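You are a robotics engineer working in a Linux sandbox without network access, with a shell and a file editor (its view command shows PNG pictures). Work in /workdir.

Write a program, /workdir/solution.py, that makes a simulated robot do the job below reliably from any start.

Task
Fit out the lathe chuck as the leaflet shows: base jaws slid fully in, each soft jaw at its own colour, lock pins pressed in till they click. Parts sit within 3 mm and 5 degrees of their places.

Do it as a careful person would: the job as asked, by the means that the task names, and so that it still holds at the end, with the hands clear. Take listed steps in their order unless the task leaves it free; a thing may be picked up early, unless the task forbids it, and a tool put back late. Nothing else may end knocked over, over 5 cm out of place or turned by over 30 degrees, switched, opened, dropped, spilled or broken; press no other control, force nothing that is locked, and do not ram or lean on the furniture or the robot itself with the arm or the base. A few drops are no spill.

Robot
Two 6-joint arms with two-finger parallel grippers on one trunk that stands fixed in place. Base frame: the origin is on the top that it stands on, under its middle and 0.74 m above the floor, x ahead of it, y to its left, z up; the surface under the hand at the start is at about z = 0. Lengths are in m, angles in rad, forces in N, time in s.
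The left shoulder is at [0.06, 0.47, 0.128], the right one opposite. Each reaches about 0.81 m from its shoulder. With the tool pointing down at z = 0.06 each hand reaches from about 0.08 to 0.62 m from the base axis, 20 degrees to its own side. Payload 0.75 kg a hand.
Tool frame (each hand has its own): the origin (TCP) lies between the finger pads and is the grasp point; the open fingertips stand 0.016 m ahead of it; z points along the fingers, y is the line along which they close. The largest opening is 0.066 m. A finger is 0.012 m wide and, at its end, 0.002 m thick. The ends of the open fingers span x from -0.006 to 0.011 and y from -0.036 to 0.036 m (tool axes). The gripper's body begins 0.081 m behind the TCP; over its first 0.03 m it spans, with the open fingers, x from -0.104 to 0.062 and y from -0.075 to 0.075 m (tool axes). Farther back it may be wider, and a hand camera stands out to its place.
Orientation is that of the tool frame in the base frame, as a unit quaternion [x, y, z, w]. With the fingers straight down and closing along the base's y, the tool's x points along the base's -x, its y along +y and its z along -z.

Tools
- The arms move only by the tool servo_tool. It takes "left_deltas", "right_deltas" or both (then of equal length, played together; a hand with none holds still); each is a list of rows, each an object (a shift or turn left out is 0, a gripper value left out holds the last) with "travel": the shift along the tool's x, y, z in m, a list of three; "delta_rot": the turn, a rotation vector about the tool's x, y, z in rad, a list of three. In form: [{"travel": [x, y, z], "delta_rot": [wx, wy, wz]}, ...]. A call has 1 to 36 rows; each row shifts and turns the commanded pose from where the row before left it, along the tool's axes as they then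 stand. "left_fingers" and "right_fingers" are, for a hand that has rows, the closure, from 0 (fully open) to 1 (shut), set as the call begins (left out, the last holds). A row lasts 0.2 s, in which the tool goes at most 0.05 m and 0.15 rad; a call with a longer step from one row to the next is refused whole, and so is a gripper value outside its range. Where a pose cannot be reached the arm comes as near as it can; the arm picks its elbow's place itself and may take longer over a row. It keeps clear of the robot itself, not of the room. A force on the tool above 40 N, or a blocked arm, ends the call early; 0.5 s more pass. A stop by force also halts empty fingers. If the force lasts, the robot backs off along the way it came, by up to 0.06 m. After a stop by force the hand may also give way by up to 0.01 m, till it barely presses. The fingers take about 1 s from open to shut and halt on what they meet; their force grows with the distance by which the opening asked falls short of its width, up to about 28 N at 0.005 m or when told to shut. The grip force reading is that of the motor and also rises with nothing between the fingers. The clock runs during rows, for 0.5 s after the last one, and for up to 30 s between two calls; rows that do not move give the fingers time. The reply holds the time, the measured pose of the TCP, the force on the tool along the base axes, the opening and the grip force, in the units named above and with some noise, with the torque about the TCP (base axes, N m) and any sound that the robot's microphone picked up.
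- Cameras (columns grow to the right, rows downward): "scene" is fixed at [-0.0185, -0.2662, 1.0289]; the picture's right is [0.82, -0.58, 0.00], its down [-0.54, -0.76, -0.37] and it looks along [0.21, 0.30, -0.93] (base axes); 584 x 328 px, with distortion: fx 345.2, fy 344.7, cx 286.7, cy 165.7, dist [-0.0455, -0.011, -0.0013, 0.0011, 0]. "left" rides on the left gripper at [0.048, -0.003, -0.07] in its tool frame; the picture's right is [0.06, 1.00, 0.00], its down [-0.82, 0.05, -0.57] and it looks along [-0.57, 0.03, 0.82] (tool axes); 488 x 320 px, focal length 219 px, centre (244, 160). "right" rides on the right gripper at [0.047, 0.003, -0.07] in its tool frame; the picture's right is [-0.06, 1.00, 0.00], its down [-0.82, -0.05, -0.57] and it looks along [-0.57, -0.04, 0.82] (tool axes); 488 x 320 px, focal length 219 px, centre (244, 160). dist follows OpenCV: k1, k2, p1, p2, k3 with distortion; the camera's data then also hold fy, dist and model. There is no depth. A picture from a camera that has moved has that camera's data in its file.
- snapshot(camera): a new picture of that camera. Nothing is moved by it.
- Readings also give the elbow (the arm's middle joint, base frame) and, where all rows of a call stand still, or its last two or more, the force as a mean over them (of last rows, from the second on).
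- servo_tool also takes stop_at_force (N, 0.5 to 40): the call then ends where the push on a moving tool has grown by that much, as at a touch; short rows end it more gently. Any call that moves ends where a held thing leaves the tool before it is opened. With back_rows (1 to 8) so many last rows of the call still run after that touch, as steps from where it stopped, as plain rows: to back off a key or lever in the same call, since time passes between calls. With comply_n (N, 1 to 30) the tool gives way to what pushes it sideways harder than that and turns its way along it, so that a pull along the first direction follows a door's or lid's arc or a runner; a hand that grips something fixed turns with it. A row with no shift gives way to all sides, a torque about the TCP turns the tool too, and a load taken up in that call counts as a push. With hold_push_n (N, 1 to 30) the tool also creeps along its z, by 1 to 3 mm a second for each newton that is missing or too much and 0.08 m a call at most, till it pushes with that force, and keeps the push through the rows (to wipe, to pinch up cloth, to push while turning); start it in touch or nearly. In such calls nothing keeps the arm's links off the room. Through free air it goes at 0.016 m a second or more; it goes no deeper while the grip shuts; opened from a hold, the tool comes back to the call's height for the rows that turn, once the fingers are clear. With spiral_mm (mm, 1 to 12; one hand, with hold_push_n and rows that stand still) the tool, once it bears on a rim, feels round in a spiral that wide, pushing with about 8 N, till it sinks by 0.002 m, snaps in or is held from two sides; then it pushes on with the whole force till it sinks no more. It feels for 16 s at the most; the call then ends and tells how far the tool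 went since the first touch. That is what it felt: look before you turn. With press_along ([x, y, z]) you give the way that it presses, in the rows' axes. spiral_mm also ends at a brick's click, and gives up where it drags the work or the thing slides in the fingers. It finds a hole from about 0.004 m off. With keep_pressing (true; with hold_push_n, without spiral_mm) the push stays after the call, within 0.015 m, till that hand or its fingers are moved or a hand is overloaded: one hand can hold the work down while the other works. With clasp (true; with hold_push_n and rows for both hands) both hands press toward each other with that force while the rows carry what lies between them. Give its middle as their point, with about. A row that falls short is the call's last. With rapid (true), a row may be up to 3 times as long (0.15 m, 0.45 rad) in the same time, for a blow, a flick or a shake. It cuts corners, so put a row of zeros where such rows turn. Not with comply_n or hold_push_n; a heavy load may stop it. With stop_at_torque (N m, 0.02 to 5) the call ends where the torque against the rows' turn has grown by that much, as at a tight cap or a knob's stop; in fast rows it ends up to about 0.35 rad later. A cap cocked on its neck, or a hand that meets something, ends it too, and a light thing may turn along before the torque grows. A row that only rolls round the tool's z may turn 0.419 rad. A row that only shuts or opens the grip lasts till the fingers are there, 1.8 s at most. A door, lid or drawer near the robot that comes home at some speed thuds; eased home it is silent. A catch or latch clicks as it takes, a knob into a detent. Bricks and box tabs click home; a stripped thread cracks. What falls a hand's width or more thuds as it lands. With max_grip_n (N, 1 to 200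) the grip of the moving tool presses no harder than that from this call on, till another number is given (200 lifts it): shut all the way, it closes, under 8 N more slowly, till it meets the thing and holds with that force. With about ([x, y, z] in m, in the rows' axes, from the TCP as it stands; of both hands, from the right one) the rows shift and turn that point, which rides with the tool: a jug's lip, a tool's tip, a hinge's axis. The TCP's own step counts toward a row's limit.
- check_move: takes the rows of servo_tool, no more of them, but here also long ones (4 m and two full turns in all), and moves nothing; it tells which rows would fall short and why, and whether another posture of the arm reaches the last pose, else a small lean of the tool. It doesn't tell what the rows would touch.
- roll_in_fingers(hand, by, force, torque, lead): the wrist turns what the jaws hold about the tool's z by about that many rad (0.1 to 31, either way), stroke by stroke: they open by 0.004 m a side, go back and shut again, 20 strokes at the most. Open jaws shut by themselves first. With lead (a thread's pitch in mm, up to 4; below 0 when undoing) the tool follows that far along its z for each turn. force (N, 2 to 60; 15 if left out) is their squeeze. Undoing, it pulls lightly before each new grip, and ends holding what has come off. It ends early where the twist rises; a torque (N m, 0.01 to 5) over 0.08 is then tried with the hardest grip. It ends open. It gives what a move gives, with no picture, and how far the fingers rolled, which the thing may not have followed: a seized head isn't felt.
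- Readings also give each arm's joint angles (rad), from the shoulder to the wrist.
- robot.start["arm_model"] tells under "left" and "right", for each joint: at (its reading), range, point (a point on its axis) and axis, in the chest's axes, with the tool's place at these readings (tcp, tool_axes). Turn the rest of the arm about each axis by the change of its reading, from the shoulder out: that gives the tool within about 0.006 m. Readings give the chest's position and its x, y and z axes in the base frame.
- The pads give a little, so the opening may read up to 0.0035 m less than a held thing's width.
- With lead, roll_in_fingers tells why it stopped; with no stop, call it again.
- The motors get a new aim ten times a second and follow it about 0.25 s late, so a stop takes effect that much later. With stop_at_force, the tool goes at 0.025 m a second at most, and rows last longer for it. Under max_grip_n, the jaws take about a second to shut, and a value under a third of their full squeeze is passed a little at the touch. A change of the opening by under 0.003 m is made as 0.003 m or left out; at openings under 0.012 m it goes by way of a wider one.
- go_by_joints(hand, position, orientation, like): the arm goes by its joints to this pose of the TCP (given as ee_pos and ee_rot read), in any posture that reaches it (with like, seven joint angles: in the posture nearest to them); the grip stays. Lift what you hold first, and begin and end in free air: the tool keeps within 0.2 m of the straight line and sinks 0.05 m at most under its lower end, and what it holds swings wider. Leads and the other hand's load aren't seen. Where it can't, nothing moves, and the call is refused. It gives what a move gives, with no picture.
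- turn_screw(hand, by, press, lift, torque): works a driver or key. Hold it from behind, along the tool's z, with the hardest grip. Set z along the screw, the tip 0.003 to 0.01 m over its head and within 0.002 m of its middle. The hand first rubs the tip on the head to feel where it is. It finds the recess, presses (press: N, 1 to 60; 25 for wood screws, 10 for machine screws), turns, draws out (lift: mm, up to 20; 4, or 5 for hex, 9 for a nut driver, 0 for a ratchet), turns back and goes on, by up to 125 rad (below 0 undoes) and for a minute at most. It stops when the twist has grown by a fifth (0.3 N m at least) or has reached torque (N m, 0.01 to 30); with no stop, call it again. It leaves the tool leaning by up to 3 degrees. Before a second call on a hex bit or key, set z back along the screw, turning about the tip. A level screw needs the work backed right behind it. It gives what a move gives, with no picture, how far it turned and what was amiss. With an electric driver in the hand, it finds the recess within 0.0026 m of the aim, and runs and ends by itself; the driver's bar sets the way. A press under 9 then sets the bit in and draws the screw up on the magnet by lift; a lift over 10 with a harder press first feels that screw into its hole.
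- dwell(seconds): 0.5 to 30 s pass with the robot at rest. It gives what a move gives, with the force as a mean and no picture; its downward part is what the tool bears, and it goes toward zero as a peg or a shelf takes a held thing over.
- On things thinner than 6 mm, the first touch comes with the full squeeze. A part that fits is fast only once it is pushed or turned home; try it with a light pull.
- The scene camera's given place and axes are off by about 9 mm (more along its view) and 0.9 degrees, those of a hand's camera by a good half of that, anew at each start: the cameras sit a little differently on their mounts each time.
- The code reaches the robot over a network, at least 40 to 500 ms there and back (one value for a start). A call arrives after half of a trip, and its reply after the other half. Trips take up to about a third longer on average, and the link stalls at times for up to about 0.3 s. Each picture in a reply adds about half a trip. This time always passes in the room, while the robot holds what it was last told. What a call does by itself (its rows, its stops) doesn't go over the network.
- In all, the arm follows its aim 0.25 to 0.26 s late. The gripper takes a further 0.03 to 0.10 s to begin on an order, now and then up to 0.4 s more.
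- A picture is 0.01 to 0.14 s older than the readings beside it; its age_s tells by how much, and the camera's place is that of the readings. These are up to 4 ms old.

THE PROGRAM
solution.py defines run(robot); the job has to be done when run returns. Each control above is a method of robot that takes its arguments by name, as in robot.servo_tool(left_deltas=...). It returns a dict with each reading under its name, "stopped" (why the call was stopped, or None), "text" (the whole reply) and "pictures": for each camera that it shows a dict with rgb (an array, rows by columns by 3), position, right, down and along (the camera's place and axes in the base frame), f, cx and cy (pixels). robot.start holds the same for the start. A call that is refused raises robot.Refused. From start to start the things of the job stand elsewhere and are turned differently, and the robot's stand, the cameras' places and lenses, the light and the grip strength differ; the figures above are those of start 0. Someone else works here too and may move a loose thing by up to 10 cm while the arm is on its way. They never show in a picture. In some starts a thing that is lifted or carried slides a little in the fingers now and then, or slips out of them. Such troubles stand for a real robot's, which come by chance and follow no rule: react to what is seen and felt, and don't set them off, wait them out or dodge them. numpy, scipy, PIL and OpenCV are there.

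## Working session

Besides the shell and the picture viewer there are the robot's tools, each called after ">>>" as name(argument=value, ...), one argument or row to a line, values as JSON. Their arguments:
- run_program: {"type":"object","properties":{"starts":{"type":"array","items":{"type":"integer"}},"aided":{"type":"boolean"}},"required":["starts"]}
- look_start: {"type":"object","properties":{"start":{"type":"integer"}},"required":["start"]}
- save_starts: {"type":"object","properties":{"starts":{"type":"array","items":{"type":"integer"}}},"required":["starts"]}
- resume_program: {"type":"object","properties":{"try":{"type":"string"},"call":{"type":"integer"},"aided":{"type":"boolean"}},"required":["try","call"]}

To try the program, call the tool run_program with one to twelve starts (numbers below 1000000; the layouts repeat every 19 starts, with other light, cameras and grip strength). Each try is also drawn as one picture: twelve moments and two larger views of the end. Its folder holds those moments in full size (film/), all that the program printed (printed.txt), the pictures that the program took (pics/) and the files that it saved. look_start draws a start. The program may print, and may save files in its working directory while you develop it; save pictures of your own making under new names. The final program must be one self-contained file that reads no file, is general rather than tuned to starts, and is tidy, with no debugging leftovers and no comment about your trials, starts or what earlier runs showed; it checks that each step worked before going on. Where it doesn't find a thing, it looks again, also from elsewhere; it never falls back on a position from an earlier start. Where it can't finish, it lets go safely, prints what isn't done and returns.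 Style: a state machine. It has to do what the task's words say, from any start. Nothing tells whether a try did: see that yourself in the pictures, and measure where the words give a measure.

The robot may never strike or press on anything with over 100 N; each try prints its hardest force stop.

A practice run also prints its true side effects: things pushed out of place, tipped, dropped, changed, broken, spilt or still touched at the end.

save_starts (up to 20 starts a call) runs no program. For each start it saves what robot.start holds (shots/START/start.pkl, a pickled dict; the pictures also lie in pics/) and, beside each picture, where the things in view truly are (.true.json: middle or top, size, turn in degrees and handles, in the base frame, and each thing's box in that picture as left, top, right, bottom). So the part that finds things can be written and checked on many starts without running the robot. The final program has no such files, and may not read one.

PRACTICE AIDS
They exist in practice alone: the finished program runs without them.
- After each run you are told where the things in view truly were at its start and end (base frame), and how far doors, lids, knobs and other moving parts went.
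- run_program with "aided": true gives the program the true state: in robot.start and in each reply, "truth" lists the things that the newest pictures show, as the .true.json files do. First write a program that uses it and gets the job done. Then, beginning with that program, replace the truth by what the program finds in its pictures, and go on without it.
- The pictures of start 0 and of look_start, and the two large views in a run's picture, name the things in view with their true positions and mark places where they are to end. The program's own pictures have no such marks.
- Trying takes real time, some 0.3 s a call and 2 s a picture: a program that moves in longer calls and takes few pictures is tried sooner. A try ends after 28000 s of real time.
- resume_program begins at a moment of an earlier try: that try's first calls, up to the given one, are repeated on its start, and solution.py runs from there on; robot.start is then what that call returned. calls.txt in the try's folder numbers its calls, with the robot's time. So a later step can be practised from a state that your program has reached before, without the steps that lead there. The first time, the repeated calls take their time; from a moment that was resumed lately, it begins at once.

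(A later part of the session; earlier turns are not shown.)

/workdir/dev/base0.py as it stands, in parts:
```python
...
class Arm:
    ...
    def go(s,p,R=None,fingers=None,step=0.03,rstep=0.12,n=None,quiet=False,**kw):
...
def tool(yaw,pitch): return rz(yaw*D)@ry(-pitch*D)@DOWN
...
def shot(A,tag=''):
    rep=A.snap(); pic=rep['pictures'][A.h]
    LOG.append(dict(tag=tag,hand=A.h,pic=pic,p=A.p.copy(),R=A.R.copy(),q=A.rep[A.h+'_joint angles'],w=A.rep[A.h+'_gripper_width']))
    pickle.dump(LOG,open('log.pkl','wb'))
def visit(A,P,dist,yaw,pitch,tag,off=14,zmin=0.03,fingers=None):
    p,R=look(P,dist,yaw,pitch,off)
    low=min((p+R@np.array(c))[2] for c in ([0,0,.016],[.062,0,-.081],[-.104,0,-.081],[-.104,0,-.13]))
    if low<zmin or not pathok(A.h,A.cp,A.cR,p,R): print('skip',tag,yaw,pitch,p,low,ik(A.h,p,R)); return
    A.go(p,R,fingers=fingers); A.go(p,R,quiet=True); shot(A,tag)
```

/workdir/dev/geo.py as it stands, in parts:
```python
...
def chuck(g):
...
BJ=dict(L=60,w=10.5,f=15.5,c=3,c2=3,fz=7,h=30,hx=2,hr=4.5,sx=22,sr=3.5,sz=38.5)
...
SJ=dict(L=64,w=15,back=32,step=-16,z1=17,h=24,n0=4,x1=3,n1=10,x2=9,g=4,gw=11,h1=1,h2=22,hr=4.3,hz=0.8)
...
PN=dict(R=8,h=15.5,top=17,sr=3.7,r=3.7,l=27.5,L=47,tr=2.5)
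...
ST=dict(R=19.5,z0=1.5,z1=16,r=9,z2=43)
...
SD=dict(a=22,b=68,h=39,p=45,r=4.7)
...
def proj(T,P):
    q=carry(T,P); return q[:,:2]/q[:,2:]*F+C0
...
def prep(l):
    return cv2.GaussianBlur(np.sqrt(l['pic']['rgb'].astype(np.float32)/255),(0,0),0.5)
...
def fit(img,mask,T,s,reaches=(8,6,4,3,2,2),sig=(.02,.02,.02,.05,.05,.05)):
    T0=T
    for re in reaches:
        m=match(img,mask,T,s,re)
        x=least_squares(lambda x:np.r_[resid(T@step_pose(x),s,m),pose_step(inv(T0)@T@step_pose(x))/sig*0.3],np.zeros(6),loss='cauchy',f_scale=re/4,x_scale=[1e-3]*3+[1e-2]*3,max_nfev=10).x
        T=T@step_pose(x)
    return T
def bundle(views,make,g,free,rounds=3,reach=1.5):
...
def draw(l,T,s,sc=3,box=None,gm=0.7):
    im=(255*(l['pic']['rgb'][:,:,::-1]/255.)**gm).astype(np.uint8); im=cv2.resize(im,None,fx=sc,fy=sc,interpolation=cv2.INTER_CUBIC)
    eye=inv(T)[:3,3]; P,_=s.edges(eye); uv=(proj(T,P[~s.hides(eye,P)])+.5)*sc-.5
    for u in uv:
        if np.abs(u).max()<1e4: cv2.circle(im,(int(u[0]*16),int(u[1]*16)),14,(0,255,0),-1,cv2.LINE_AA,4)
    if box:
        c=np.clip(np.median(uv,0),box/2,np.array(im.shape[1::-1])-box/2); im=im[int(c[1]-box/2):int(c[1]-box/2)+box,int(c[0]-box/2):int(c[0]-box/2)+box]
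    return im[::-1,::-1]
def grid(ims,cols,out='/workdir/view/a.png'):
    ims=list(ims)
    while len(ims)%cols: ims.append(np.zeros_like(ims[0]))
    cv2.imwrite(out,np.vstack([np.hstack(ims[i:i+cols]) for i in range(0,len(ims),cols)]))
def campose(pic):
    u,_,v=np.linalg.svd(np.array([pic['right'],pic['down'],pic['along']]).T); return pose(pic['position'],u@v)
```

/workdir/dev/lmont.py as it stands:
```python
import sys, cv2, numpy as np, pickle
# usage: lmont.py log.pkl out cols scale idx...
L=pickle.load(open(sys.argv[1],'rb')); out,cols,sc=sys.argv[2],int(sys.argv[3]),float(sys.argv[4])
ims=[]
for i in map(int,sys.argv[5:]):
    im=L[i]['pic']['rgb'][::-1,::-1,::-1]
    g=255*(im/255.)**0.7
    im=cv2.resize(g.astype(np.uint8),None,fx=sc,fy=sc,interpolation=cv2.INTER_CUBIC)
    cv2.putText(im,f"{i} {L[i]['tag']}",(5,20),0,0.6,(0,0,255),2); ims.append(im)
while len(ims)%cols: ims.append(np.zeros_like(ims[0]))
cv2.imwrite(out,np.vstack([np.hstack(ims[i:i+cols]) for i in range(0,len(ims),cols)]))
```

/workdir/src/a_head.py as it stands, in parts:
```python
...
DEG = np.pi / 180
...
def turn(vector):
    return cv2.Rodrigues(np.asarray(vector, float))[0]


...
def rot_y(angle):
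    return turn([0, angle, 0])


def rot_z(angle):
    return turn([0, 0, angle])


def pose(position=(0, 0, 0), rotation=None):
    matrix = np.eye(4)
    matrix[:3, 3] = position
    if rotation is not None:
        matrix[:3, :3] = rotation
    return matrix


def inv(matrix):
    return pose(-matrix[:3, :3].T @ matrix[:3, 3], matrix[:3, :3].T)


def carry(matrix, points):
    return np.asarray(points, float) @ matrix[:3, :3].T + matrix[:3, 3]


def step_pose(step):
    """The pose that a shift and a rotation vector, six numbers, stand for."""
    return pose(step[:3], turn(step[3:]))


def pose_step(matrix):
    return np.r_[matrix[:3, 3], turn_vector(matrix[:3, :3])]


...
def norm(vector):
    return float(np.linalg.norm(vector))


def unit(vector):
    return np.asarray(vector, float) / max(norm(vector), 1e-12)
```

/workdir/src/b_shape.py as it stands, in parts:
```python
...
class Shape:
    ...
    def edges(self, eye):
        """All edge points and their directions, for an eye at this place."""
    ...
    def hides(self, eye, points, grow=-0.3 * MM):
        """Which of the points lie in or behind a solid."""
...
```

View /workdir/view/a.png

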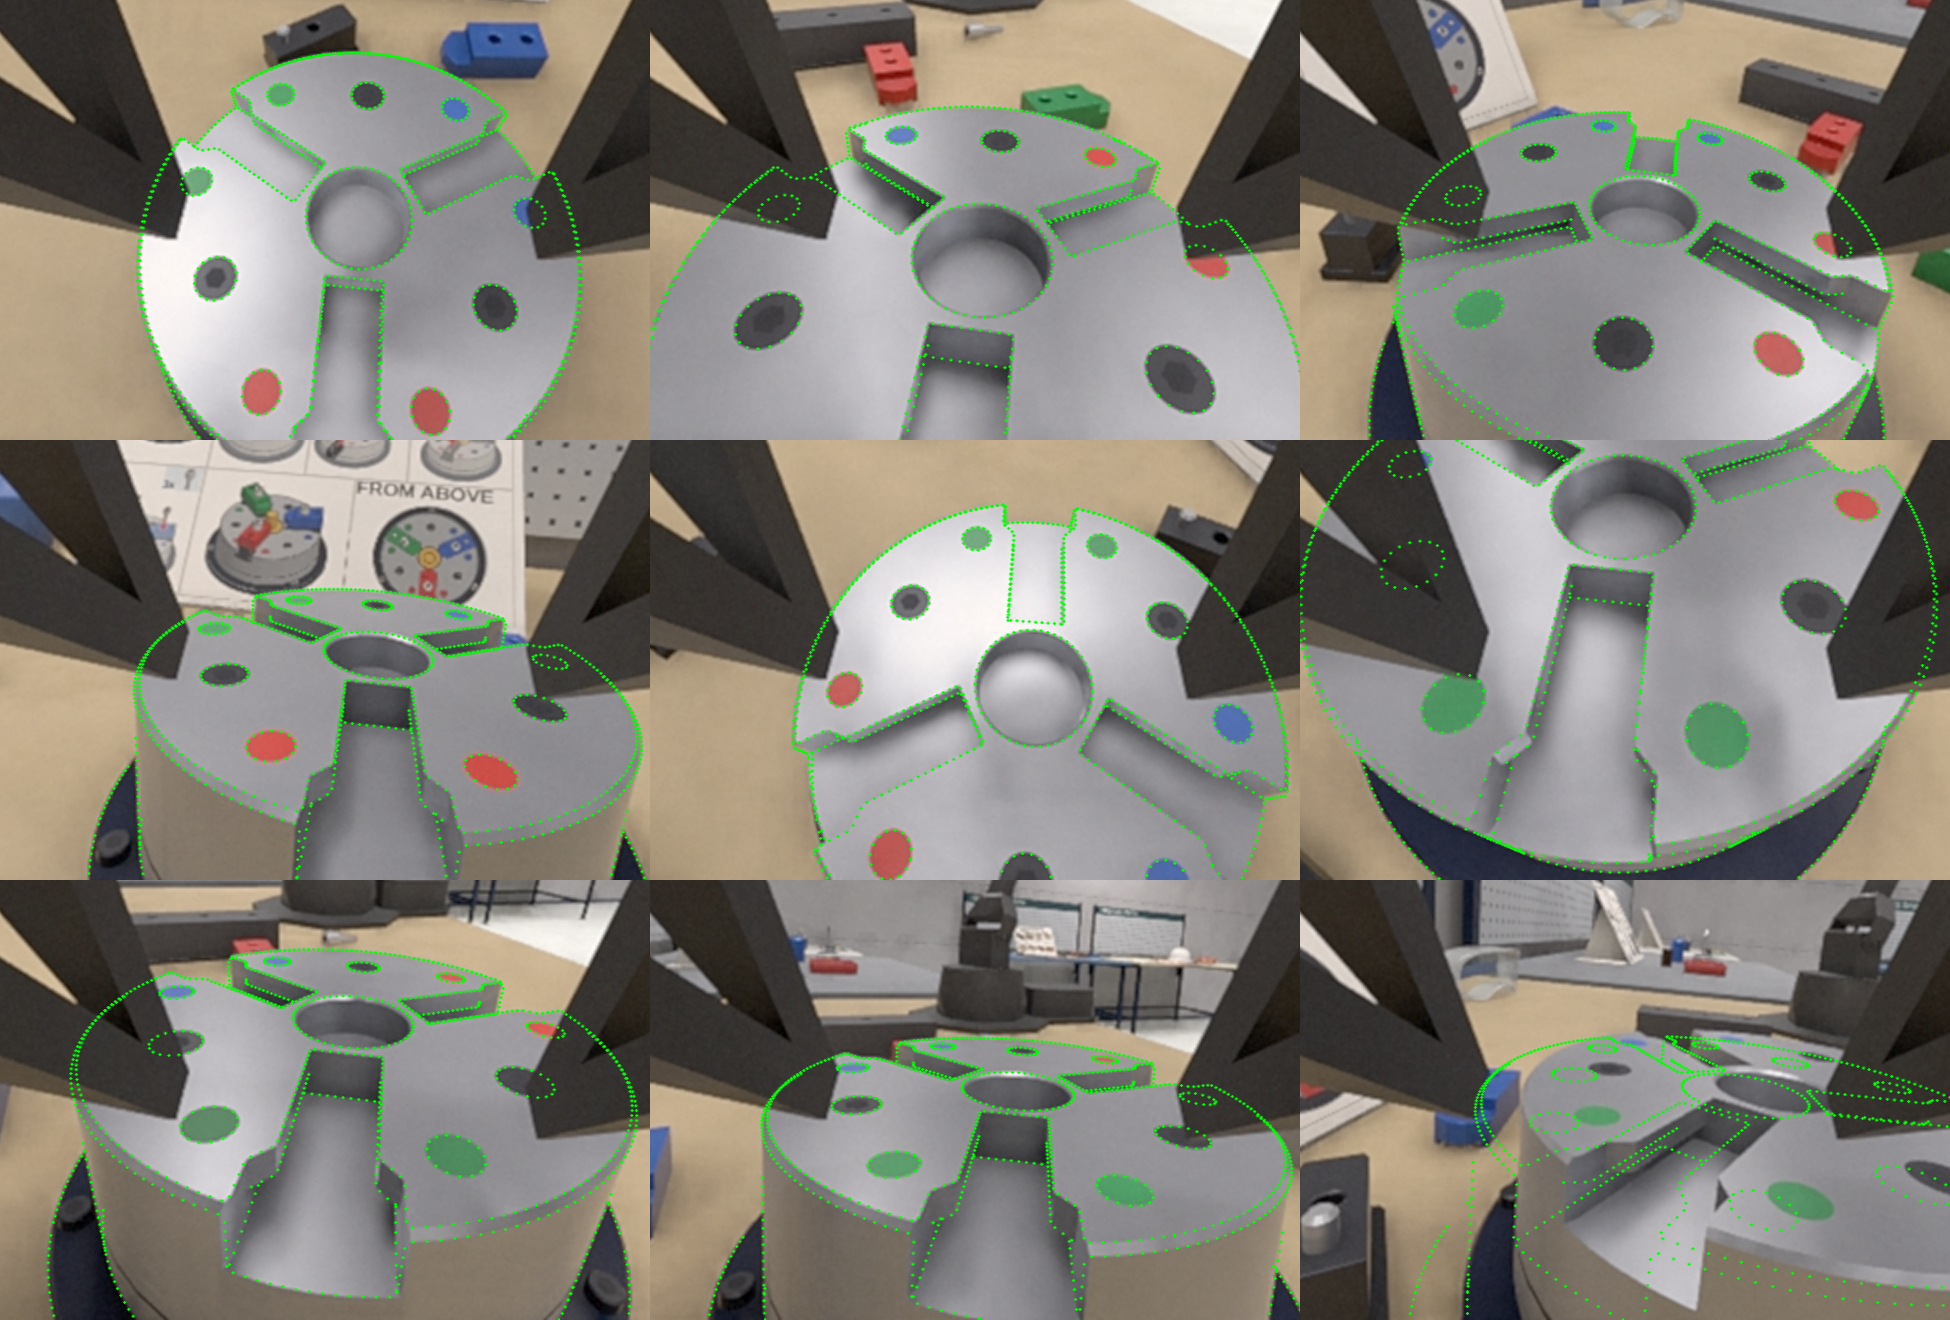

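```bash
cd /workdir; cat >> dev/geo.py <<'E'
def coarse(img,mask,T,s,rng=30):
    eye=inv(T)[:3,3]; P,Tn=s.edges(eye); v=~s.hides(eye,P); P,Tn=P[v],Tn[v]; uv=proj(T,P); t=proj(T,P+Tn*1e-4)-uv; t/=np.linalg.norm(t,axis=1)[:,None]+1e-12
    b=cv2.GaussianBlur(img,(0,0),1.5); gx=cv2.Sobel(b,-1,1,0)/8; gy=cv2.Sobel(b,-1,0,1)/8; gx[mask>0]=0; gy[mask>0]=0
    sh=np.mgrid[-rng:rng+1:2,-rng:rng+1:2].reshape(2,-1).T
    m=(uv[None]+sh[:,None]).astype(np.float32)
    sc=np.minimum(np.linalg.norm(cv2.remap(gx,m,None,1)*-t[:,1:]+cv2.remap(gy,m,None,1)*t[:,:1],axis=2),0.04).sum(1)
    d=sh[sc.argmax()]; c=np.median(uv,0); a=unit(np.r_[(c-C0)/F,1]); b=unit(np.r_[(c+d-C0)/F,1])
    return pose((0,0,0),turn(np.cross(a,b)))@T
E
cat > dev/t.py <<'E'
exec(open('dev/geo.py').read())
L=pickle.load(open('runs/004_start0/log.pkl','rb')); ref=pickle.load(open('dev/ref.pkl','rb'))
jobs=[(base,BJ,range(14,20),pose((.285,.251,0),rot_z(-29*DEG)),['L']),(soft,SJ,range(22,28),pose((.222,-.232,0),rot_z(-92*DEG)),['L','back']),
(stop,ST,(20,21),pose((.271,.352,0)),['R']),(stand,SD,(28,29,30),pose((.255,-.305,0),rot_z(-90*DEG)),['b']),
(pin,PN,(31,32,33,34),pose((.301,-.365,.007),rot_y(-83*DEG))@pose((0,0,.0065)),['R'])]
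ims=[];res={}
for make,g,ids,W,fixed in jobs:
    s=make(g); views=[]
    for i in ids:
        l=L[i]; img=prep(l); cam=campose(l['pic']); m=ref[l['hand']]
        if l['hand']=='left': cam[:3,:3]=turn(np.array([-1.5,2.3,2.7])*DEG)@cam[:3,:3]
        T=coarse(img,m,inv(cam)@W,s,40); T=fit(img,m,T,s,(10,8,6,4,3,2,2)); views.append(dict(i=i,img=img,mask=m,T=T))
    g=bundle(views,make,g,[k for k in g if k not in fixed],2,3)
    g=bundle(views,make,g,[k for k in g if k not in fixed],2,1.5)
    ims+=[draw(L[v['i']],v['T'],make(g),2.5,330,0.6) for v in views]
    res[make.__name__]=(g,[(v['i'],v['T']) for v in views])
pickle.dump(res,open('dev/parts1.pkl','wb'))
grid(ims,6)
E
time python3 dev/t.py | awk 'NR%4==0'
```

```text
0.188 {'L': 60.0, 'w': 10.58, 'f': 15.53, 'c': 3.43, 'c2': 2.26, 'fz': 7.28, 'h': 30.1, 'hx': 0.02, 'hr': 4.09, 'sx': 19.66, 'sr': 3.49, 'sz': 39.74}
0.144 {'L': 64.0, 'w': 15.01, 'back': 32.0, 'step': -15.97, 'z1': 15.47, 'h': 23.6, 'n0': 5.08, 'x1': 3.39, 'n1': 9.91, 'x2': 6.98, 'g': 3.68, 'gw': 11.02, 'h1': 1.0, 'h2': 22.0, 'hr': 4.3, 'hz': 0.8}
0.177 {'R': 19.5, 'z0': 1.55, 'z1': 15.54, 'r': 9.72, 'z2': 43.39}
0.089 {'a': 21.85, 'b': 68.0, 'h': 38.69, 'p': 46.06, 'r': 4.49}
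0.171 {'R': 8.0, 'h': 14.39, 'top': 15.63, 'sr': 3.87, 'r': 3.94, 'l': 27.64, 'L': 46.22, 'tr': 2.16}
real	0m10.580s
user	0m16.538s
sys	0m0.296s
```

View /workdir/view/a.png

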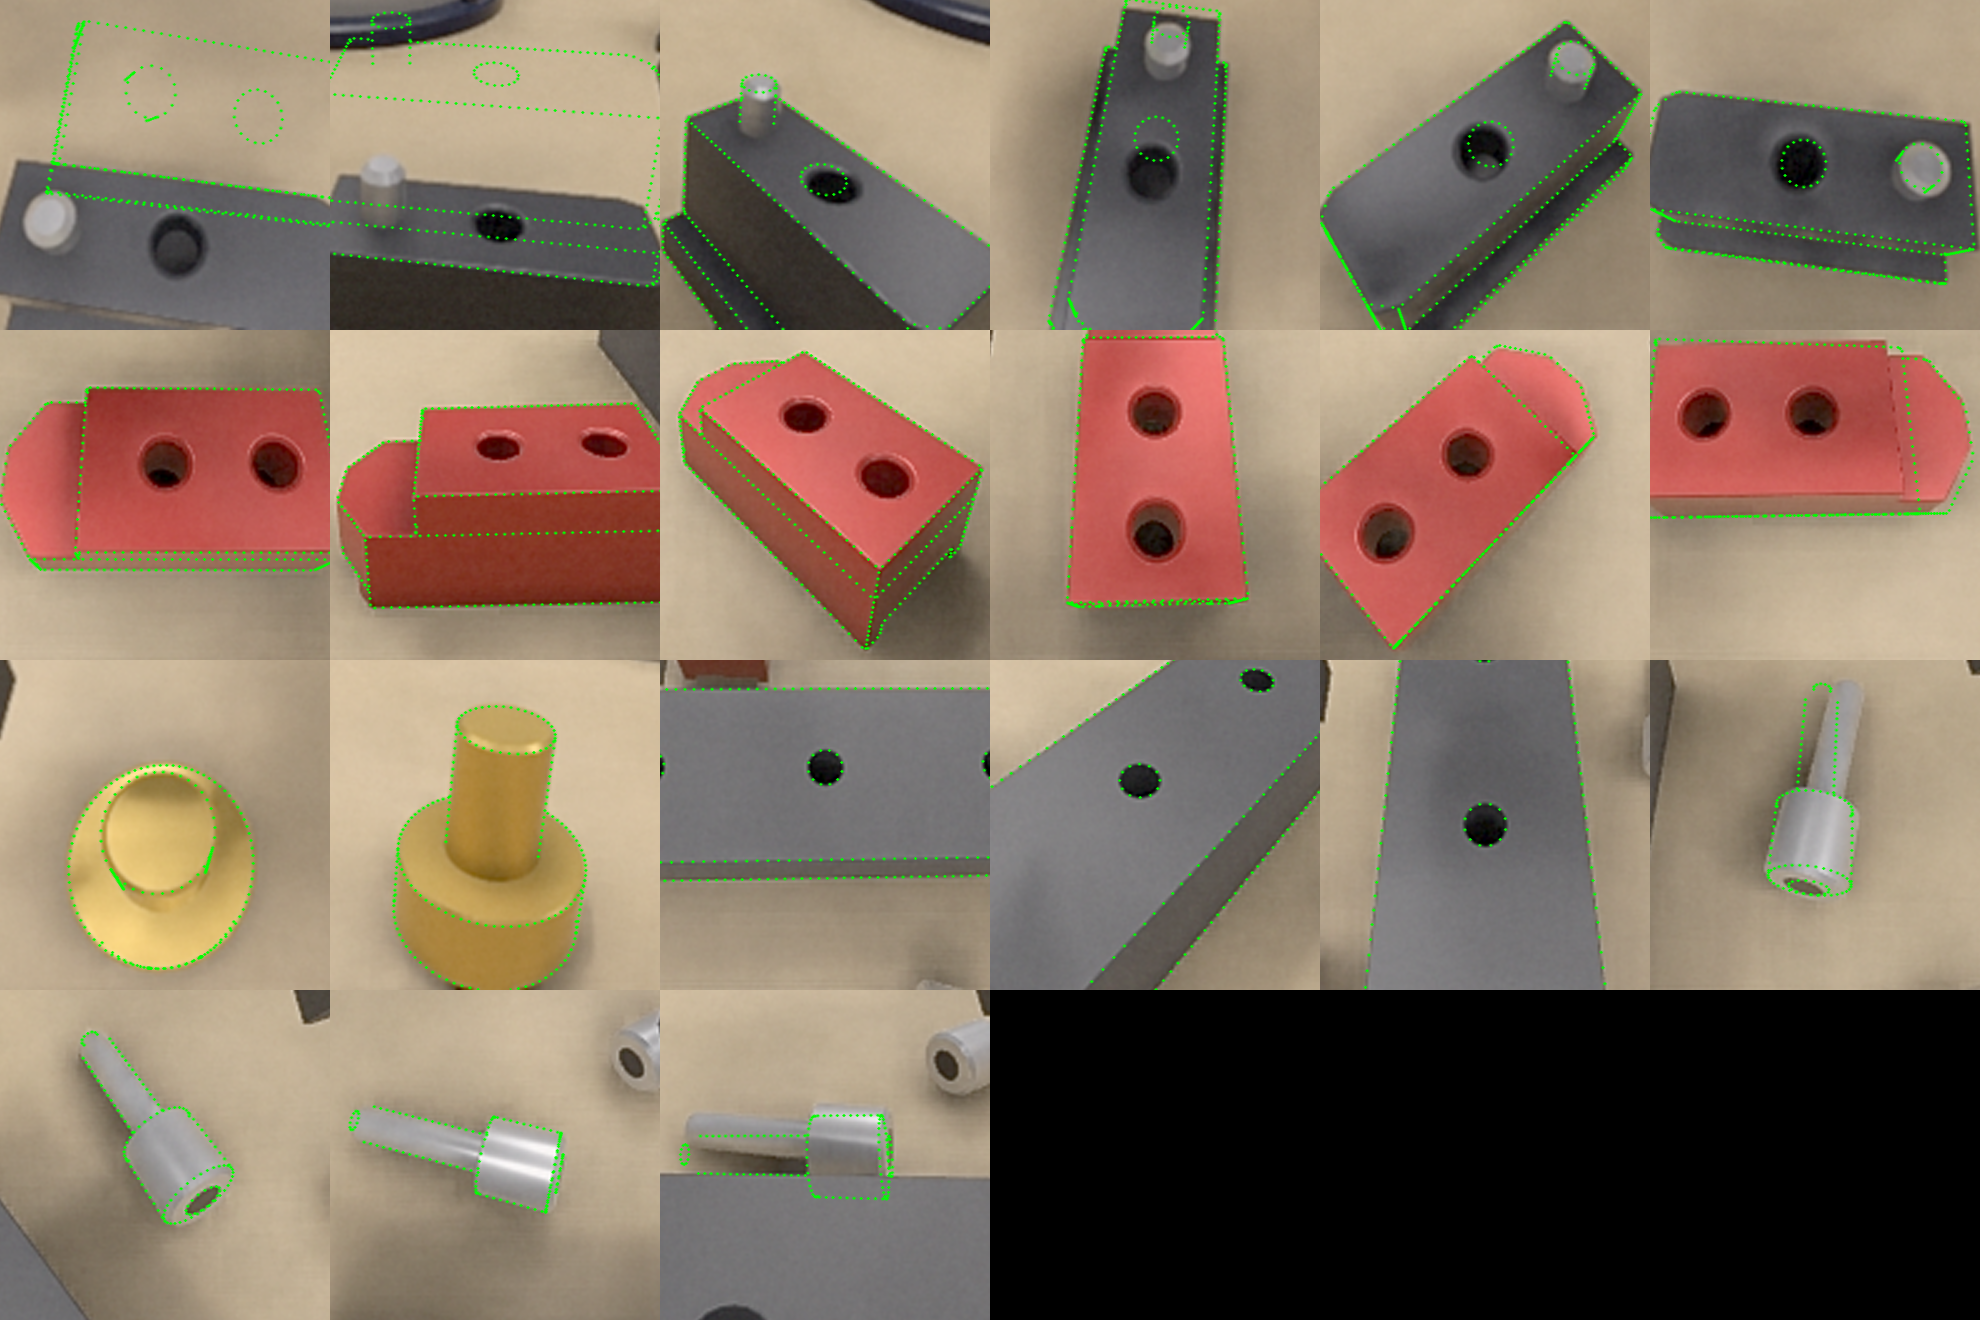

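```bash
cd /workdir; cat >> dev/geo.py <<'E'
SH={'left':np.array([0.06,0.47,0.128]),'right':np.array([0.06,-0.47,0.128])}
def joints(hand,q7):
    q=np.array(q7)[[0,1,3,4,5,6]]*([-1,1,1,-1,1,-1] if hand=='left' else 1)
    return q
def frames(hand,q):
    T=pose(SH[hand]); out=[]
    for a,off,qi in zip((2,1,1,2,1,2),((0,0,0),(0,0,0),(.0595,0,.3),(0,0,0),(0,0,.3),(0,0,0)),q):
        T=T@pose(off,turn(np.eye(3)[a]*qi)); out.append((T[:3,3].copy(),T[:3,a].copy(),T))
    return out,T@pose((0,0,.2))
def grav(hand,q):
    fr,T=frames(hand,q)
    ms=[(1,carry(fr[1][2],[.02,0,.2]),.8),(2,carry(fr[2][2],[0,0,.1]),.32),(3,carry(fr[3][2],[0,0,.25]),.41),(4,carry(fr[4][2],[0,0,.04]),.11),(5,carry(fr[5][2],[-.01,0,.09]),.6)]
    return np.array([sum(np.cross(c-fr[j][0],[0,0,-9.81*m])@fr[j][1] for k,c,m in ms if k>=j) for j in range(6)])
def bend(hand,q,d):
    return frames(hand,q+d)[1]@inv(frames(hand,q)[1])
E
cat > dev/t.py <<'E'
exec(open('dev/geo.py').read())
L=pickle.load(open('runs/004_start0/log.pkl','rb'))
g,V=pickle.load(open('dev/chuck1.pkl','rb')); V=V[:13]
for i,T in V:
    q=joints('left',L[i]['q']); print(i,q,grav('left',q),(inv(pose(L[i]['p'],L[i]['R']))@campose(L[i]['pic']))[:3,3]*1000, (frames('left',q)[1][:3,3]-L[i]['p'])*1000)
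def res(x,pr=False,ug=1):
    C=pose(x[:3],rot_z(x[3])); M=step_pose(x[4:10]); r=[]
    for i,T in V:
        q=joints('left',L[i]['q']); cam=bend('left',q,x[10:16]+ug*x[16:22]*grav('left',q))@campose(L[i]['pic'])@M
        e=pose_step(inv(C)@cam@T); e[:3]=(cam@T)[:3,3]-C[:3,3]; r.append(e/([1e-3]*3+[.003]*3))
        if pr: print(i,e[:3]*1000,e[3:]/DEG)
    return np.r_[np.concatenate(r),x[3]/.01,x[4:7]/.01,x[7:10]/.02,x[10:16]/.05,x[16:22]/.05]
for ug in (0,1):
    s=least_squares(res,np.r_[.239,0,.065,np.zeros(19)],kwargs=dict(ug=ug)); x=s.x; res(x,True,ug)
    print('chuck',x[:4],'mount',x[4:7]*1000,x[7:10]/DEG,'off',x[10:16]/DEG,'comp',x[16:]/DEG)
E
time python3 dev/t.py
```

```text
0 [-1.243  0.496  1.051 -0.002  1.607 -1.237] [ 0.     7.061  3.42  -0.054  0.012  0.001] [ 47.572  -2.087 -70.234] [-0.603 -0.04  -0.215]
1 [-1.215  0.445  1.133  0.002  1.576 -0.166] [ 0.     6.86   3.46  -0.011  0.051  0.   ] [ 48.471  -2.622 -69.882] [-0.4   -0.029 -0.574]
2 [-1.176  0.452  1.094 -0.     1.592  0.92 ] [0.    6.879 3.446 0.047 0.038 0.   ] [ 48.645  -3.53  -70.31 ] [-0.19   0.042 -0.076]
3 [-1.026  0.342  1.487 -0.33   1.173  1.175] [ 0.     6.297  3.41   0.212  0.09  -0.001] [ 48.533  -3.412 -70.07 ] [ 0.15   0.114 -0.268]
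4 [-0.805  0.262  1.745 -0.78   1.079  1.656] [ 0.     5.664  3.196  0.361 -0.043 -0.001] [ 48.103  -3.439 -70.528] [-0.593 -0.305  0.002]
5 [-1.281  0.019  1.96   0.187  0.675 -0.349] [ 0.     4.557  3.45  -0.072  0.31   0.   ] [ 48.413  -2.52  -70.167] [ 0.501  0.078 -0.566]
6 [-1.534  0.4    1.398  0.541  1.354 -1.651] [ 0.     6.516  3.336 -0.33  -0.027  0.   ] [ 47.493  -2.167 -69.978] [-0.159 -0.003 -0.542]
7 [-1.665  0.456  1.473  0.803  1.372 -1.899] [ 0.     6.61   3.158 -0.417 -0.137 -0.001] [ 47.707  -1.798 -69.794] [ 0.161  0.316 -0.412]
8 [-1.229  0.553  0.986  0.005  1.6   -2.267] [ 0.     7.27   3.371 -0.048 -0.036 -0.   ] [ 47.321  -2.512 -70.109] [-0.095 -0.417  0.674]
9 [-1.145  0.442  1.208 -0.138  1.405 -2.175] [0.    6.8   3.414 0.03  0.016 0.   ] [ 47.421  -2.138 -69.831] [-0.263 -0.098 -0.399]
10 [-1.121  0.419  1.421 -0.002  1.306  0.976] [ 0.     6.591  3.317  0.048  0.03  -0.   ] [ 49.068  -3.43  -69.772] [-0.295  0.335 -0.445]
11 [-0.871  0.297  1.716 -0.579  1.035  1.504] [ 0.     5.84   3.186  0.287  0.014 -0.001] [ 48.082  -3.517 -69.97 ] [-0.098  0.017 -0.818]
12 [-0.745  0.291  1.822 -0.922  1.049  1.85 ] [ 0.     5.64   3.018  0.374 -0.12   0.   ] [ 48.05   -3.29  -70.443] [ 0.131 -0.215  0.129]
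0 [0.206 0.254 0.345] [ 0.162 -0.048  0.005]
1 [ 0.287 -0.02  -0.121] [ 0.072 -0.017  0.001]
2 [0.048 0.036 0.24 ] [-0.144  0.099  0.039]
3 [ 0.103  0.009 -0.171] [-0.152  0.026  0.001]
4 [-0.18   0.032 -0.459] [ 0.006 -0.035  0.012]
5 [-0.124 -0.273  0.296] [ 0.012  0.089 -0.012]
6 [ 0.159 -0.282  0.374] [-0.019  0.17   0.034]
7 [-0.137 -0.37   0.249] [-0.014  0.157  0.042]
8 [-0.254  0.273  0.099] [ 0.061 -0.097 -0.004]
9 [-0.205 -0.017 -0.184] [-0.009 -0.076 -0.054]
10 [ 0.202  0.269 -0.05 ] [ 0.008  0.093 -0.001]
11 [-0.058  0.061 -0.379] [ 0.05  -0.034 -0.005]
12 [-0.046  0.027 -0.24 ] [ 0.022 -0.028 -0.061]
chuck [ 0.248 -0.001  0.07  -0.001] mount [ 3.02   6.448 12.747] [-0.05   0.326  0.   ] off [ 1.032 -0.067  0.17  -2.737 -0.862 -1.106] comp [0. 0. 0. 0. 0. 0.]
0 [0.195 0.28  0.262] [ 0.161 -0.007 -0.001]
1 [ 0.302  0.049 -0.206] [ 0.117  0.003 -0.007]
2 [0.091 0.059 0.167] [-0.102  0.069  0.033]
3 [ 0.075  0.002 -0.199] [-0.156  0.032  0.011]
4 [-0.176  0.061 -0.389] [-0.037  0.     0.041]
5 [-0.219 -0.113  0.26 ] [-0.002  0.067 -0.035]
6 [ 0.251 -0.311  0.496] [-0.016  0.111  0.015]
7 [-0.147 -0.509  0.493] [-0.015  0.064  0.017]
8 [-0.263  0.209  0.028] [ 0.012 -0.086 -0.008]
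9 [-0.279 -0.064 -0.243] [-0.083 -0.047 -0.059]
10 [ 0.202  0.191 -0.151] [ 0.05   0.063 -0.004]
11 [-0.046  0.064 -0.367] [ 0.029 -0.015  0.021]
12 [ 0.013  0.083 -0.151] [-0.028  0.009 -0.028]
chuck [ 0.248 -0.001  0.071 -0.001] mount [ 3.059  6.985 12.084] [ 0.018  0.332 -0.   ] off [ 1.041 -0.195  0.217 -2.73  -0.838 -1.089] comp [-0.     0.008 -0.002 -0.364 -0.197 -0.018]
real	0m2.929s
user	0m3.038s
sys	0m0.056s
```

```bash
cd /workdir
cat > dev/e3.py <<'E'
def run(robot):
    L=Arm(robot,'left'); Q=Arm(robot,'right')
    L.go([0.33,0.5,0.08],tool(110,-20)); Q.go([0.36,-0.5,0.08],tool(-110,-20))
    for A in (L,Q):
        for f in (0,0.25,0.5,0.68,0.78,0.9):
            A.go(A.cp,fingers=f,n=5); shot(A,'f')
    L.go([0.33,0.5,0.2],tool(0,0),fingers=0); Q.go([0.36,-0.5,0.2],tool(0,0),fingers=0)
    C=np.array([0.248,0.0,0.07])
    for dist,yaw,pitch in ((0.22,0,0),(0.2,60,0),(0.2,120,0),(0.16,120,20),(0.18,120,35),(0.18,60,30),(0.18,0,30),(0.18,-60,0),(0.18,-110,-15),(0.18,180,-10)):
        if yaw==180: Q.go(Q.cp,tool(30,0))
        visit(Q,C,dist,yaw,pitch,'chuck',off=20,zmin=0.09)
    Q.go([0.3,-0.3,0.2],tool(90,0))
    L.go([0.27,0.05,0.15],tool(0,0))
    Q.go([0.27,-0.08,0.15],tool(90,50)); Q.go(Q.cp); L.go(L.cp); shot(Q,'grip'); shot(L,'grip')
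    L.go([0.27,0.05,0.13],tool(90,0)); L.go(L.cp); shot(Q,'grip'); shot(L,'grip')
    Q.go([0.27,-0.16,0.2],tool(90,55)); L.go([0.27,0.05,0.13],tool(0,0)); shot(Q,'grip')
E
cat dev/base0.py dev/e3.py > solution.py
```

```text
(no output)
```

>>> run_program(
  starts=[0],
)

```text
start 0: the program ran to its end; ended at 114 s after 70 calls; force stops 0; side effects: none; picture: runs/005_start0/film.png
truly, at the start (base frame, m): brass work stop middle [0.271, 0.352, 0.022], turned -129.0 degrees; base jaw middle [0.102, 0.142, 0.02], turned -148.0 degrees; red soft jaw middle [0.222, -0.232, 0.012], turned -92.0 degrees; base jaw middle [0.285, 0.251, 0.02], turned -29.0 degrees; blue soft jaw middle [0.39, -0.081, 0.012], turned -85.0 degrees; base jaw middle [0.381, 0.039, 0.02], turned 127.0 degrees; green soft jaw middle [0.115, -0.141, 0.012], turned -3.0 degrees; lock pin middle [0.108, -0.31, 0.007], turned -164.0 degrees; lock pin middle [0.242, -0.399, 0.007], turned 159.0 degrees; lock pin middle [0.301, -0.365, 0.007], turned -71.0 degrees; leaflet middle [0.552, 0.076, 0.133], turned -91.0 degrees; black pin stand middle [0.255, -0.305, 0.02], turned -90.0 degrees
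truly, at the end (base frame, m): brass work stop middle [0.271, 0.352, 0.022], turned -129.0 degrees; base jaw middle [0.102, 0.142, 0.02], turned -148.0 degrees; red soft jaw middle [0.222, -0.232, 0.012], turned -92.0 degrees; base jaw middle [0.285, 0.251, 0.02], turned -29.0 degrees; blue soft jaw middle [0.39, -0.081, 0.012], turned -85.0 degrees; base jaw middle [0.381, 0.039, 0.02], turned 127.0 degrees; green soft jaw middle [0.115, -0.141, 0.012], turned -3.0 degrees; lock pin middle [0.108, -0.31, 0.007], turned -164.0 degrees; lock pin middle [0.242, -0.399, 0.007], turned 159.0 degrees; lock pin middle [0.301, -0.365, 0.007], turned -71.0 degrees; black pin stand middle [0.255, -0.305, 0.02], turned -90.0 degrees; leaflet middle [0.552, 0.076, 0.133], turned -91.0 degrees
 t 54.7 cmd [ 0.2375 -0.0181  0.1879] err [ -0.448    2.5034 -11.8385] rot [-1.7067  0.2056 -0.2543] F [1.6, 4.6, 1.2] w 0.0661 None []
go right t 58.8 cmd [ 0.2585 -0.0181  0.1879] err [-1.952   0.2034  0.0615] rot [-0.3705 -0.1832 -0.1581] F [-1.4, -1.4, 0.0] w 0.0661 None []
go right t 61.9 cmd [ 0.2651 -0.0297  0.143 ] err [ 0.5654 -0.622  -9.7346] rot [-1.7918  0.3068  0.1098] F [1.3, 2.1, 0.4] w 0.0661 None []
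go right t 64.9 cmd [ 0.2822 -0.0592  0.1431] err [-0.5936  0.8251 -7.048 ] rot [-1.2364  0.2005  0.2544] F [2.7, 2.6, 0.0] w 0.0661 None []
go right t 69.0 cmd [ 0.2171 -0.0535  0.1488] err [ 0.2759  0.9786 -7.43  ] rot [-0.8631  0.176   0.1059] F [0.9, 1.9, -0.3] w 0.0661 None []
go right t 73.1 cmd [0.1862 0.     0.1488] err [ 0.4518 -1.     -0.83  ] rot [-0.3402 -0.1583  0.3837] F [0.2, -2.3, -0.7] w 0.0661 None []
go right t 77.3 cmd [0.241  0.0122 0.1691] err [ 0.0318  1.2205 -1.5447] rot [-0.5421 -0.4807  0.4108] F [-2.1, -3.9, -1.2] w 0.0661 None []
skip chuck -110 -15 [ 0.2439 -0.0113  0.1694] 0.1539515199532846 [1.1858 0.2961 1.3916 0.01   1.1923 3.1031]
go right t 82.6 cmd [0.241  0.0122 0.1691] err [-0.6682  0.8205 -5.5447] rot [-0.8041 -0.0969  0.1285] F [1.4, 3.1, 1.0] w 0.0661 None []
go right t 87.9 cmd [0.2446 0.     0.1701] err [  1.5663   1.2    -12.9806] rot [-1.8172  0.3584 -0.2741] F [1.4, 4.7, 0.2] w 0.0661 None []
go right t 93.0 cmd [ 0.3 -0.3  0.2] err [ 2.   2.9 -1.4] rot [-0.3242  0.1621  0.8104] F [1.9, 0.9, 0.0] w 0.0661 None []
go left t 97.0 cmd [0.27 0.05 0.15] err [-3.6  3.9  1.2] rot [-0.3438  0.1146 -0.1146] F [-1.1, 3.3, -0.9] w 0.0658 None []
go right t 99.4 cmd [ 0.27 -0.08  0.15] err [ 1.5 -2.2  2. ] rot [-0.3874 -0.6758  0.49  ] F [-0.6, 0.1, 0.3] w 0.0661 None []
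go right t 100.4 cmd [ 0.27 -0.08  0.15] err [ 1.5 -0.8  1.1] rot [ 0.0485 -0.3182  0.2988] F [-0.9, -0.4, 0.6] w 0.0661 None []
go left t 101.4 cmd [0.27 0.05 0.15] err [-3.   2.8  1.9] rot [-0.3438  0.1146  0.    ] F [-1.2, 2.4, -1.9] w 0.0658 None []
go left t 106.0 cmd [0.27 0.05 0.13] err [-0.4  0.1  6.3] rot [-0.6483 -0.4862 -0.1621] F [-0.1, -0.1, 0.9] w 0.0658 None []
go left t 107.0 cmd [0.27 0.05 0.13] err [-0.4  0.2  6. ] rot [-0.6483 -0.4862 -0.1621] F [0.4, -0.2, 1.7] w 0.0658 None []
go right t 109.7 cmd [ 0.27 -0.16  0.2 ] err [ 0.4  2.7 -3.6] rot [-0.4566  0.1752  0.3653] F [1.3, 2.3, 0.4] w 0.0661 None []
go left t 113.3 cmd [0.27 0.05 0.13] err [-0.9  0.8  3.1] rot [-0.2292 -0.3438  0.2292] F [0.0, -0.6, 0.7] w 0.0658 None []
```

```bash
cd /workdir; G=runs/005_start0/log.pkl; python3 -c "
import pickle
L=pickle.load(open('$G','rb')); print([(i,l['tag'],l['w']) for i,l in enumerate(L)])"; python3 dev/lmont.py $G view/a.png 3 1.25 6 7 8 9 10 11 21 23 25
```

```text
[(0, 'f', 0.0661), (1, 'f', 0.0501), (2, 'f', 0.033), (3, 'f', 0.021), (4, 'f', 0.0151), (5, 'f', 0.0059), (6, 'f', 0.0661), (7, 'f', 0.0501), (8, 'f', 0.033), (9, 'f', 0.021), (10, 'f', 0.0151), (11, 'f', 0.0059), (12, 'chuck', 0.0661), (13, 'chuck', 0.0661), (14, 'chuck', 0.0661), (15, 'chuck', 0.0661), (16, 'chuck', 0.0661), (17, 'chuck', 0.0661), (18, 'chuck', 0.0661), (19, 'chuck', 0.0661), (20, 'chuck', 0.0661), (21, 'grip', 0.0661), (22, 'grip', 0.0658), (23, 'grip', 0.0661), (24, 'grip', 0.0658), (25, 'grip', 0.0661)]
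```

View /workdir/view/a.png

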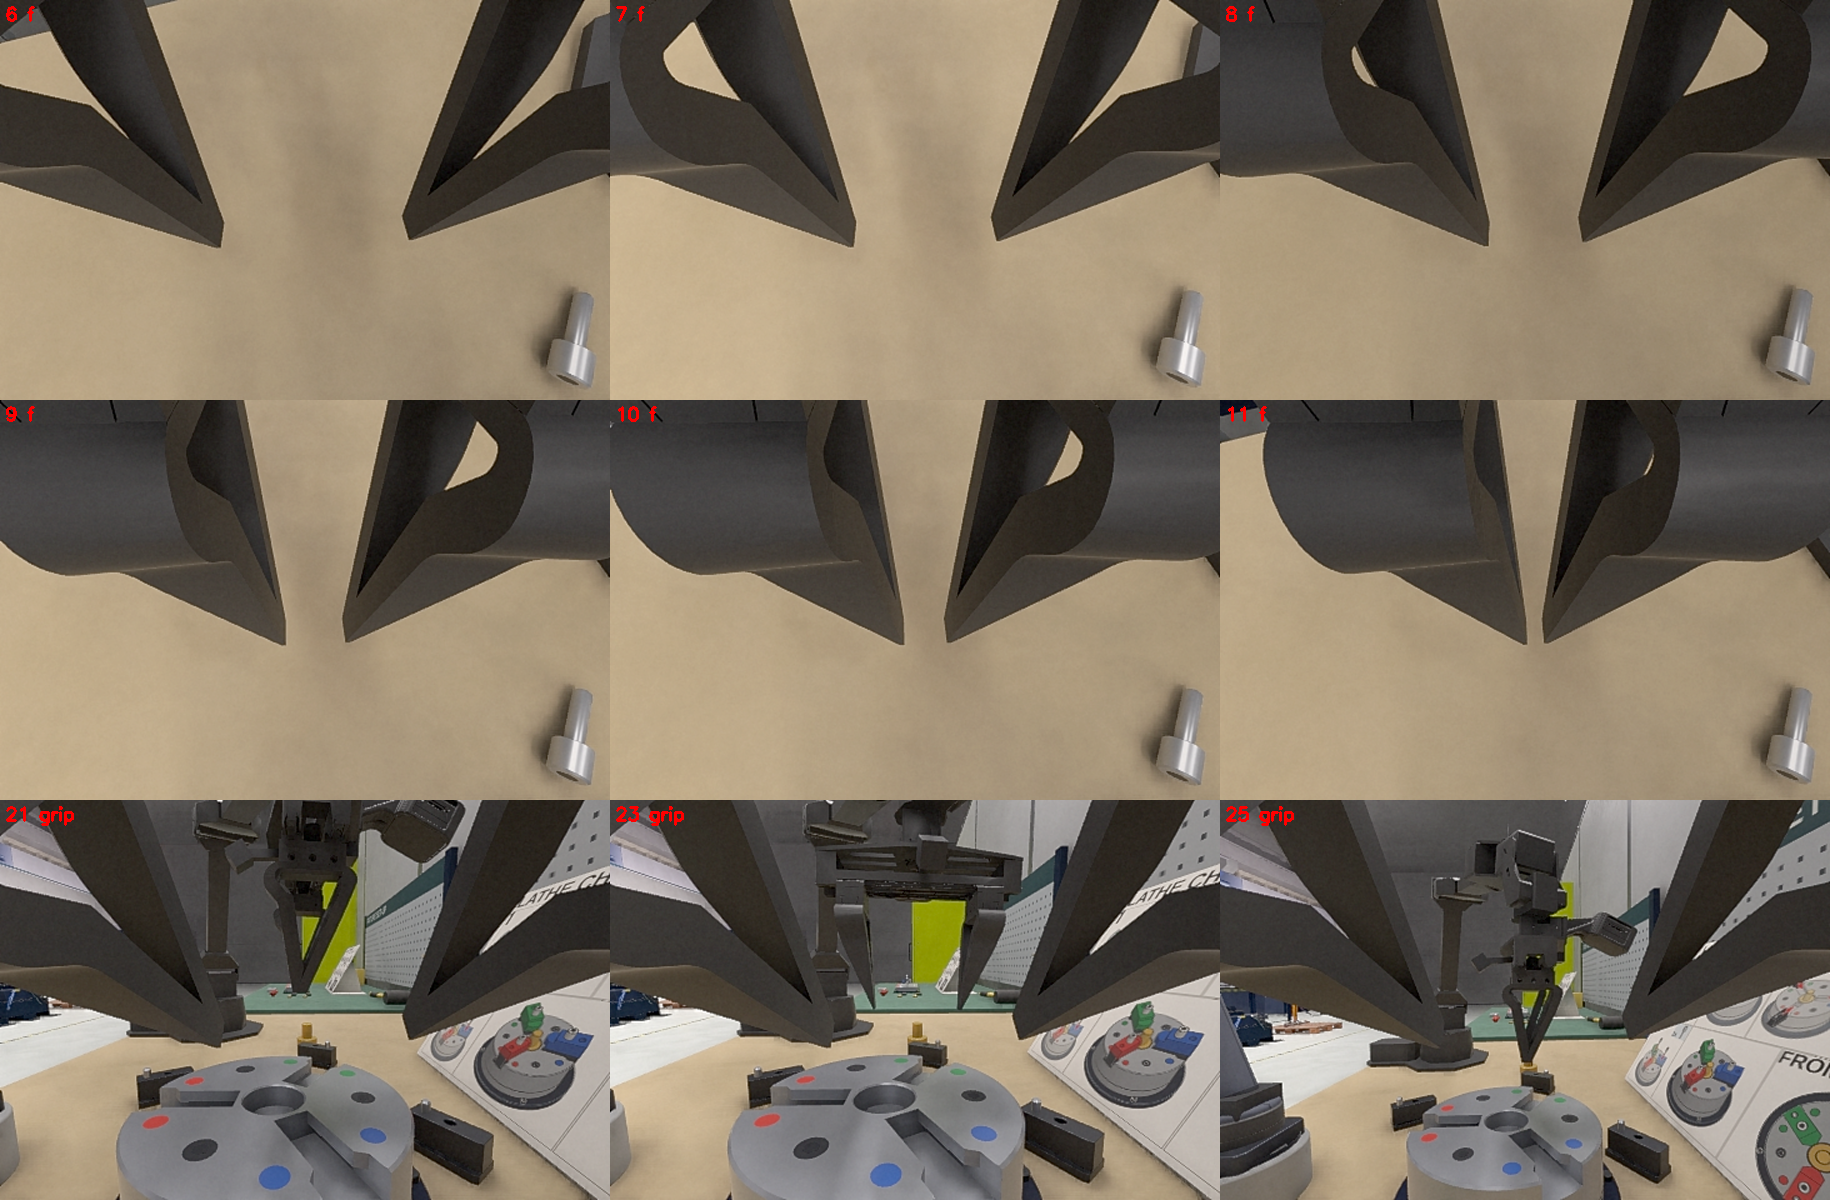

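```bash
cd /workdir; cat > dev/t.py <<'E'
exec(open('dev/geo.py').read())
L=pickle.load(open('runs/004_start0/log.pkl','rb')); L2=pickle.load(open('runs/005_start0/log.pkl','rb')); ref=pickle.load(open('dev/ref.pkl','rb'))
g,V=pickle.load(open('dev/chuck1.pkl','rb')); V=[(L[i],T) for i,T in V[:13]]
s=chuck(g); C=pose((.248,-.001,.07)); ims=[]
for l in L2[12:21]:
    img=prep(l); T=coarse(img,ref['right'],inv(campose(l['pic']))@C,s,40); T=fit(img,ref['right'],T,s,(14,12,10,8,6,4,3,2,2,1.5)); V.append((l,T)); ims.append(draw(l,T,s,1.3))
grid(ims,3)
NOM={'left':None,'right':None}
for h in NOM:
    a=[pose_step(inv(pose(l['p'],l['R']))@campose(l['pic'])) for l,T in V if l['hand']==h]; NOM[h]=step_pose(np.mean(a,0)); print(h,np.mean(a,0)*1000,np.std(a,0)*1000)
def truecam(l,x,mode):
    h=l['hand']; y=x[4:16] if h=='left' else x[16:28]; q=joints(h,l['q'])
    c=campose(l['pic']) if mode==0 else pose(l['p'],l['R'])@NOM[h]
    if mode==2: c[:3,:3]=campose(l['pic'])[:3,:3]
    return bend(h,q,y[6:])@c@step_pose(y[:6])
def res(x,mode,pr=False):
    C=pose(x[:3],rot_z(x[3])); r=[]
    for l,T in V:
        cam=truecam(l,x,mode)
        e=pose_step(inv(C)@cam@T); e[:3]=(cam@T)[:3,3]-C[:3,3]; r.append(e/([1e-3]*3+[.003]*3))
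        if pr and l['hand']=='right': print(e[:3]*1000,e[3:]/DEG)
    if pr: print('rms',np.sqrt(np.mean(np.array(r)**2,0)))
    return np.r_[np.concatenate(r),x[3]/.01,x[4:]/np.tile([.01]*3+[.02]*3+[.05]*6,2)]
for mode in (2,1,0):
    x=least_squares(res,np.r_[.239,0,.065,np.zeros(25)],args=(mode,),loss='soft_l1').x; res(x,mode,True) if mode==0 else print(mode,np.sqrt(np.mean(res(x,mode)[:132].reshape(-1,6)**2,0)))
    print('chuck',x[:4]*1000)
    for y in (x[4:16],x[16:]): print('mount',y[:3]*1000,y[3:6]/DEG,'off',y[6:]/DEG)
pickle.dump((x,NOM),open('dev/cal0.pkl','wb'))
E
time python3 dev/t.py
```

```text
left [  48.068   -2.805  -70.084 -489.304 -460.955 1459.419] [0.52  0.621 0.235 1.536 1.283 1.274]
right [  47.598    2.906  -69.171 -469.683 -497.98  1574.727] [0.414 0.269 0.185 1.54  2.364 0.938]
2 [0.153 0.238 0.247 0.501 0.572 0.177]
chuck [246.046  -3.12   68.56   -3.898]
mount [ 2.782  5.911 13.688] [-0.052  0.351 -0.013] off [ 0.819  0.017  0.107 -2.747 -0.886 -1.104]
mount [ 3.67  -0.778 -3.459] [ 0.451 -0.207 -0.306] off [ 0.296 -0.145  0.764 -2.291 -0.462 -0.674]
1 [0.162 0.162 0.219 0.59  0.686 0.286]
chuck [245.916  -2.875  68.366  -3.879]
mount [ 2.823  6.125 13.467] [-0.079  0.354 -0.013] off [ 0.812  0.035  0.179 -2.762 -0.875 -1.095]
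mount [ 3.69  -0.937 -3.324] [ 0.47  -0.22  -0.335] off [ 0.31  -0.132  0.737 -2.202 -0.509 -0.659]
[-0.022  0.062 -0.113] [-0.174 -0.128 -0.034]
[0.027 0.022 0.188] [0.008 0.05  0.047]
[ 0.094  0.06  -0.017] [-0.053 -0.048  0.004]
[-0.127 -0.244 -0.093] [0.092 0.246 0.043]
[ 0.172 -0.278  0.232] [0.053 0.067 0.019]
[-0.1   -0.061  0.113] [-0.041 -0.026 -0.061]
[-0.02   0.11  -0.086] [ 0.013  0.058 -0.033]
[ 0.039 -0.363 -0.388] [ 0.146 -0.084  0.059]
[-0.099  0.208 -0.131] [ 0.086 -0.115 -0.009]
rms [0.12  0.289 0.262 0.515 0.565 0.187]
chuck [245.808  -3.287  67.975  -4.648]
mount [ 2.847  5.831 13.474] [-0.053  0.348  0.001] off [ 0.756  0.208 -0.074 -2.743 -0.898 -1.135]
mount [ 3.807 -1.362 -3.054] [ 0.455 -0.218 -0.304] off [ 0.292 -0.139  0.72  -2.29  -0.426 -0.647]
real	0m12.619s
user	0m12.378s
sys	0m0.567s
```

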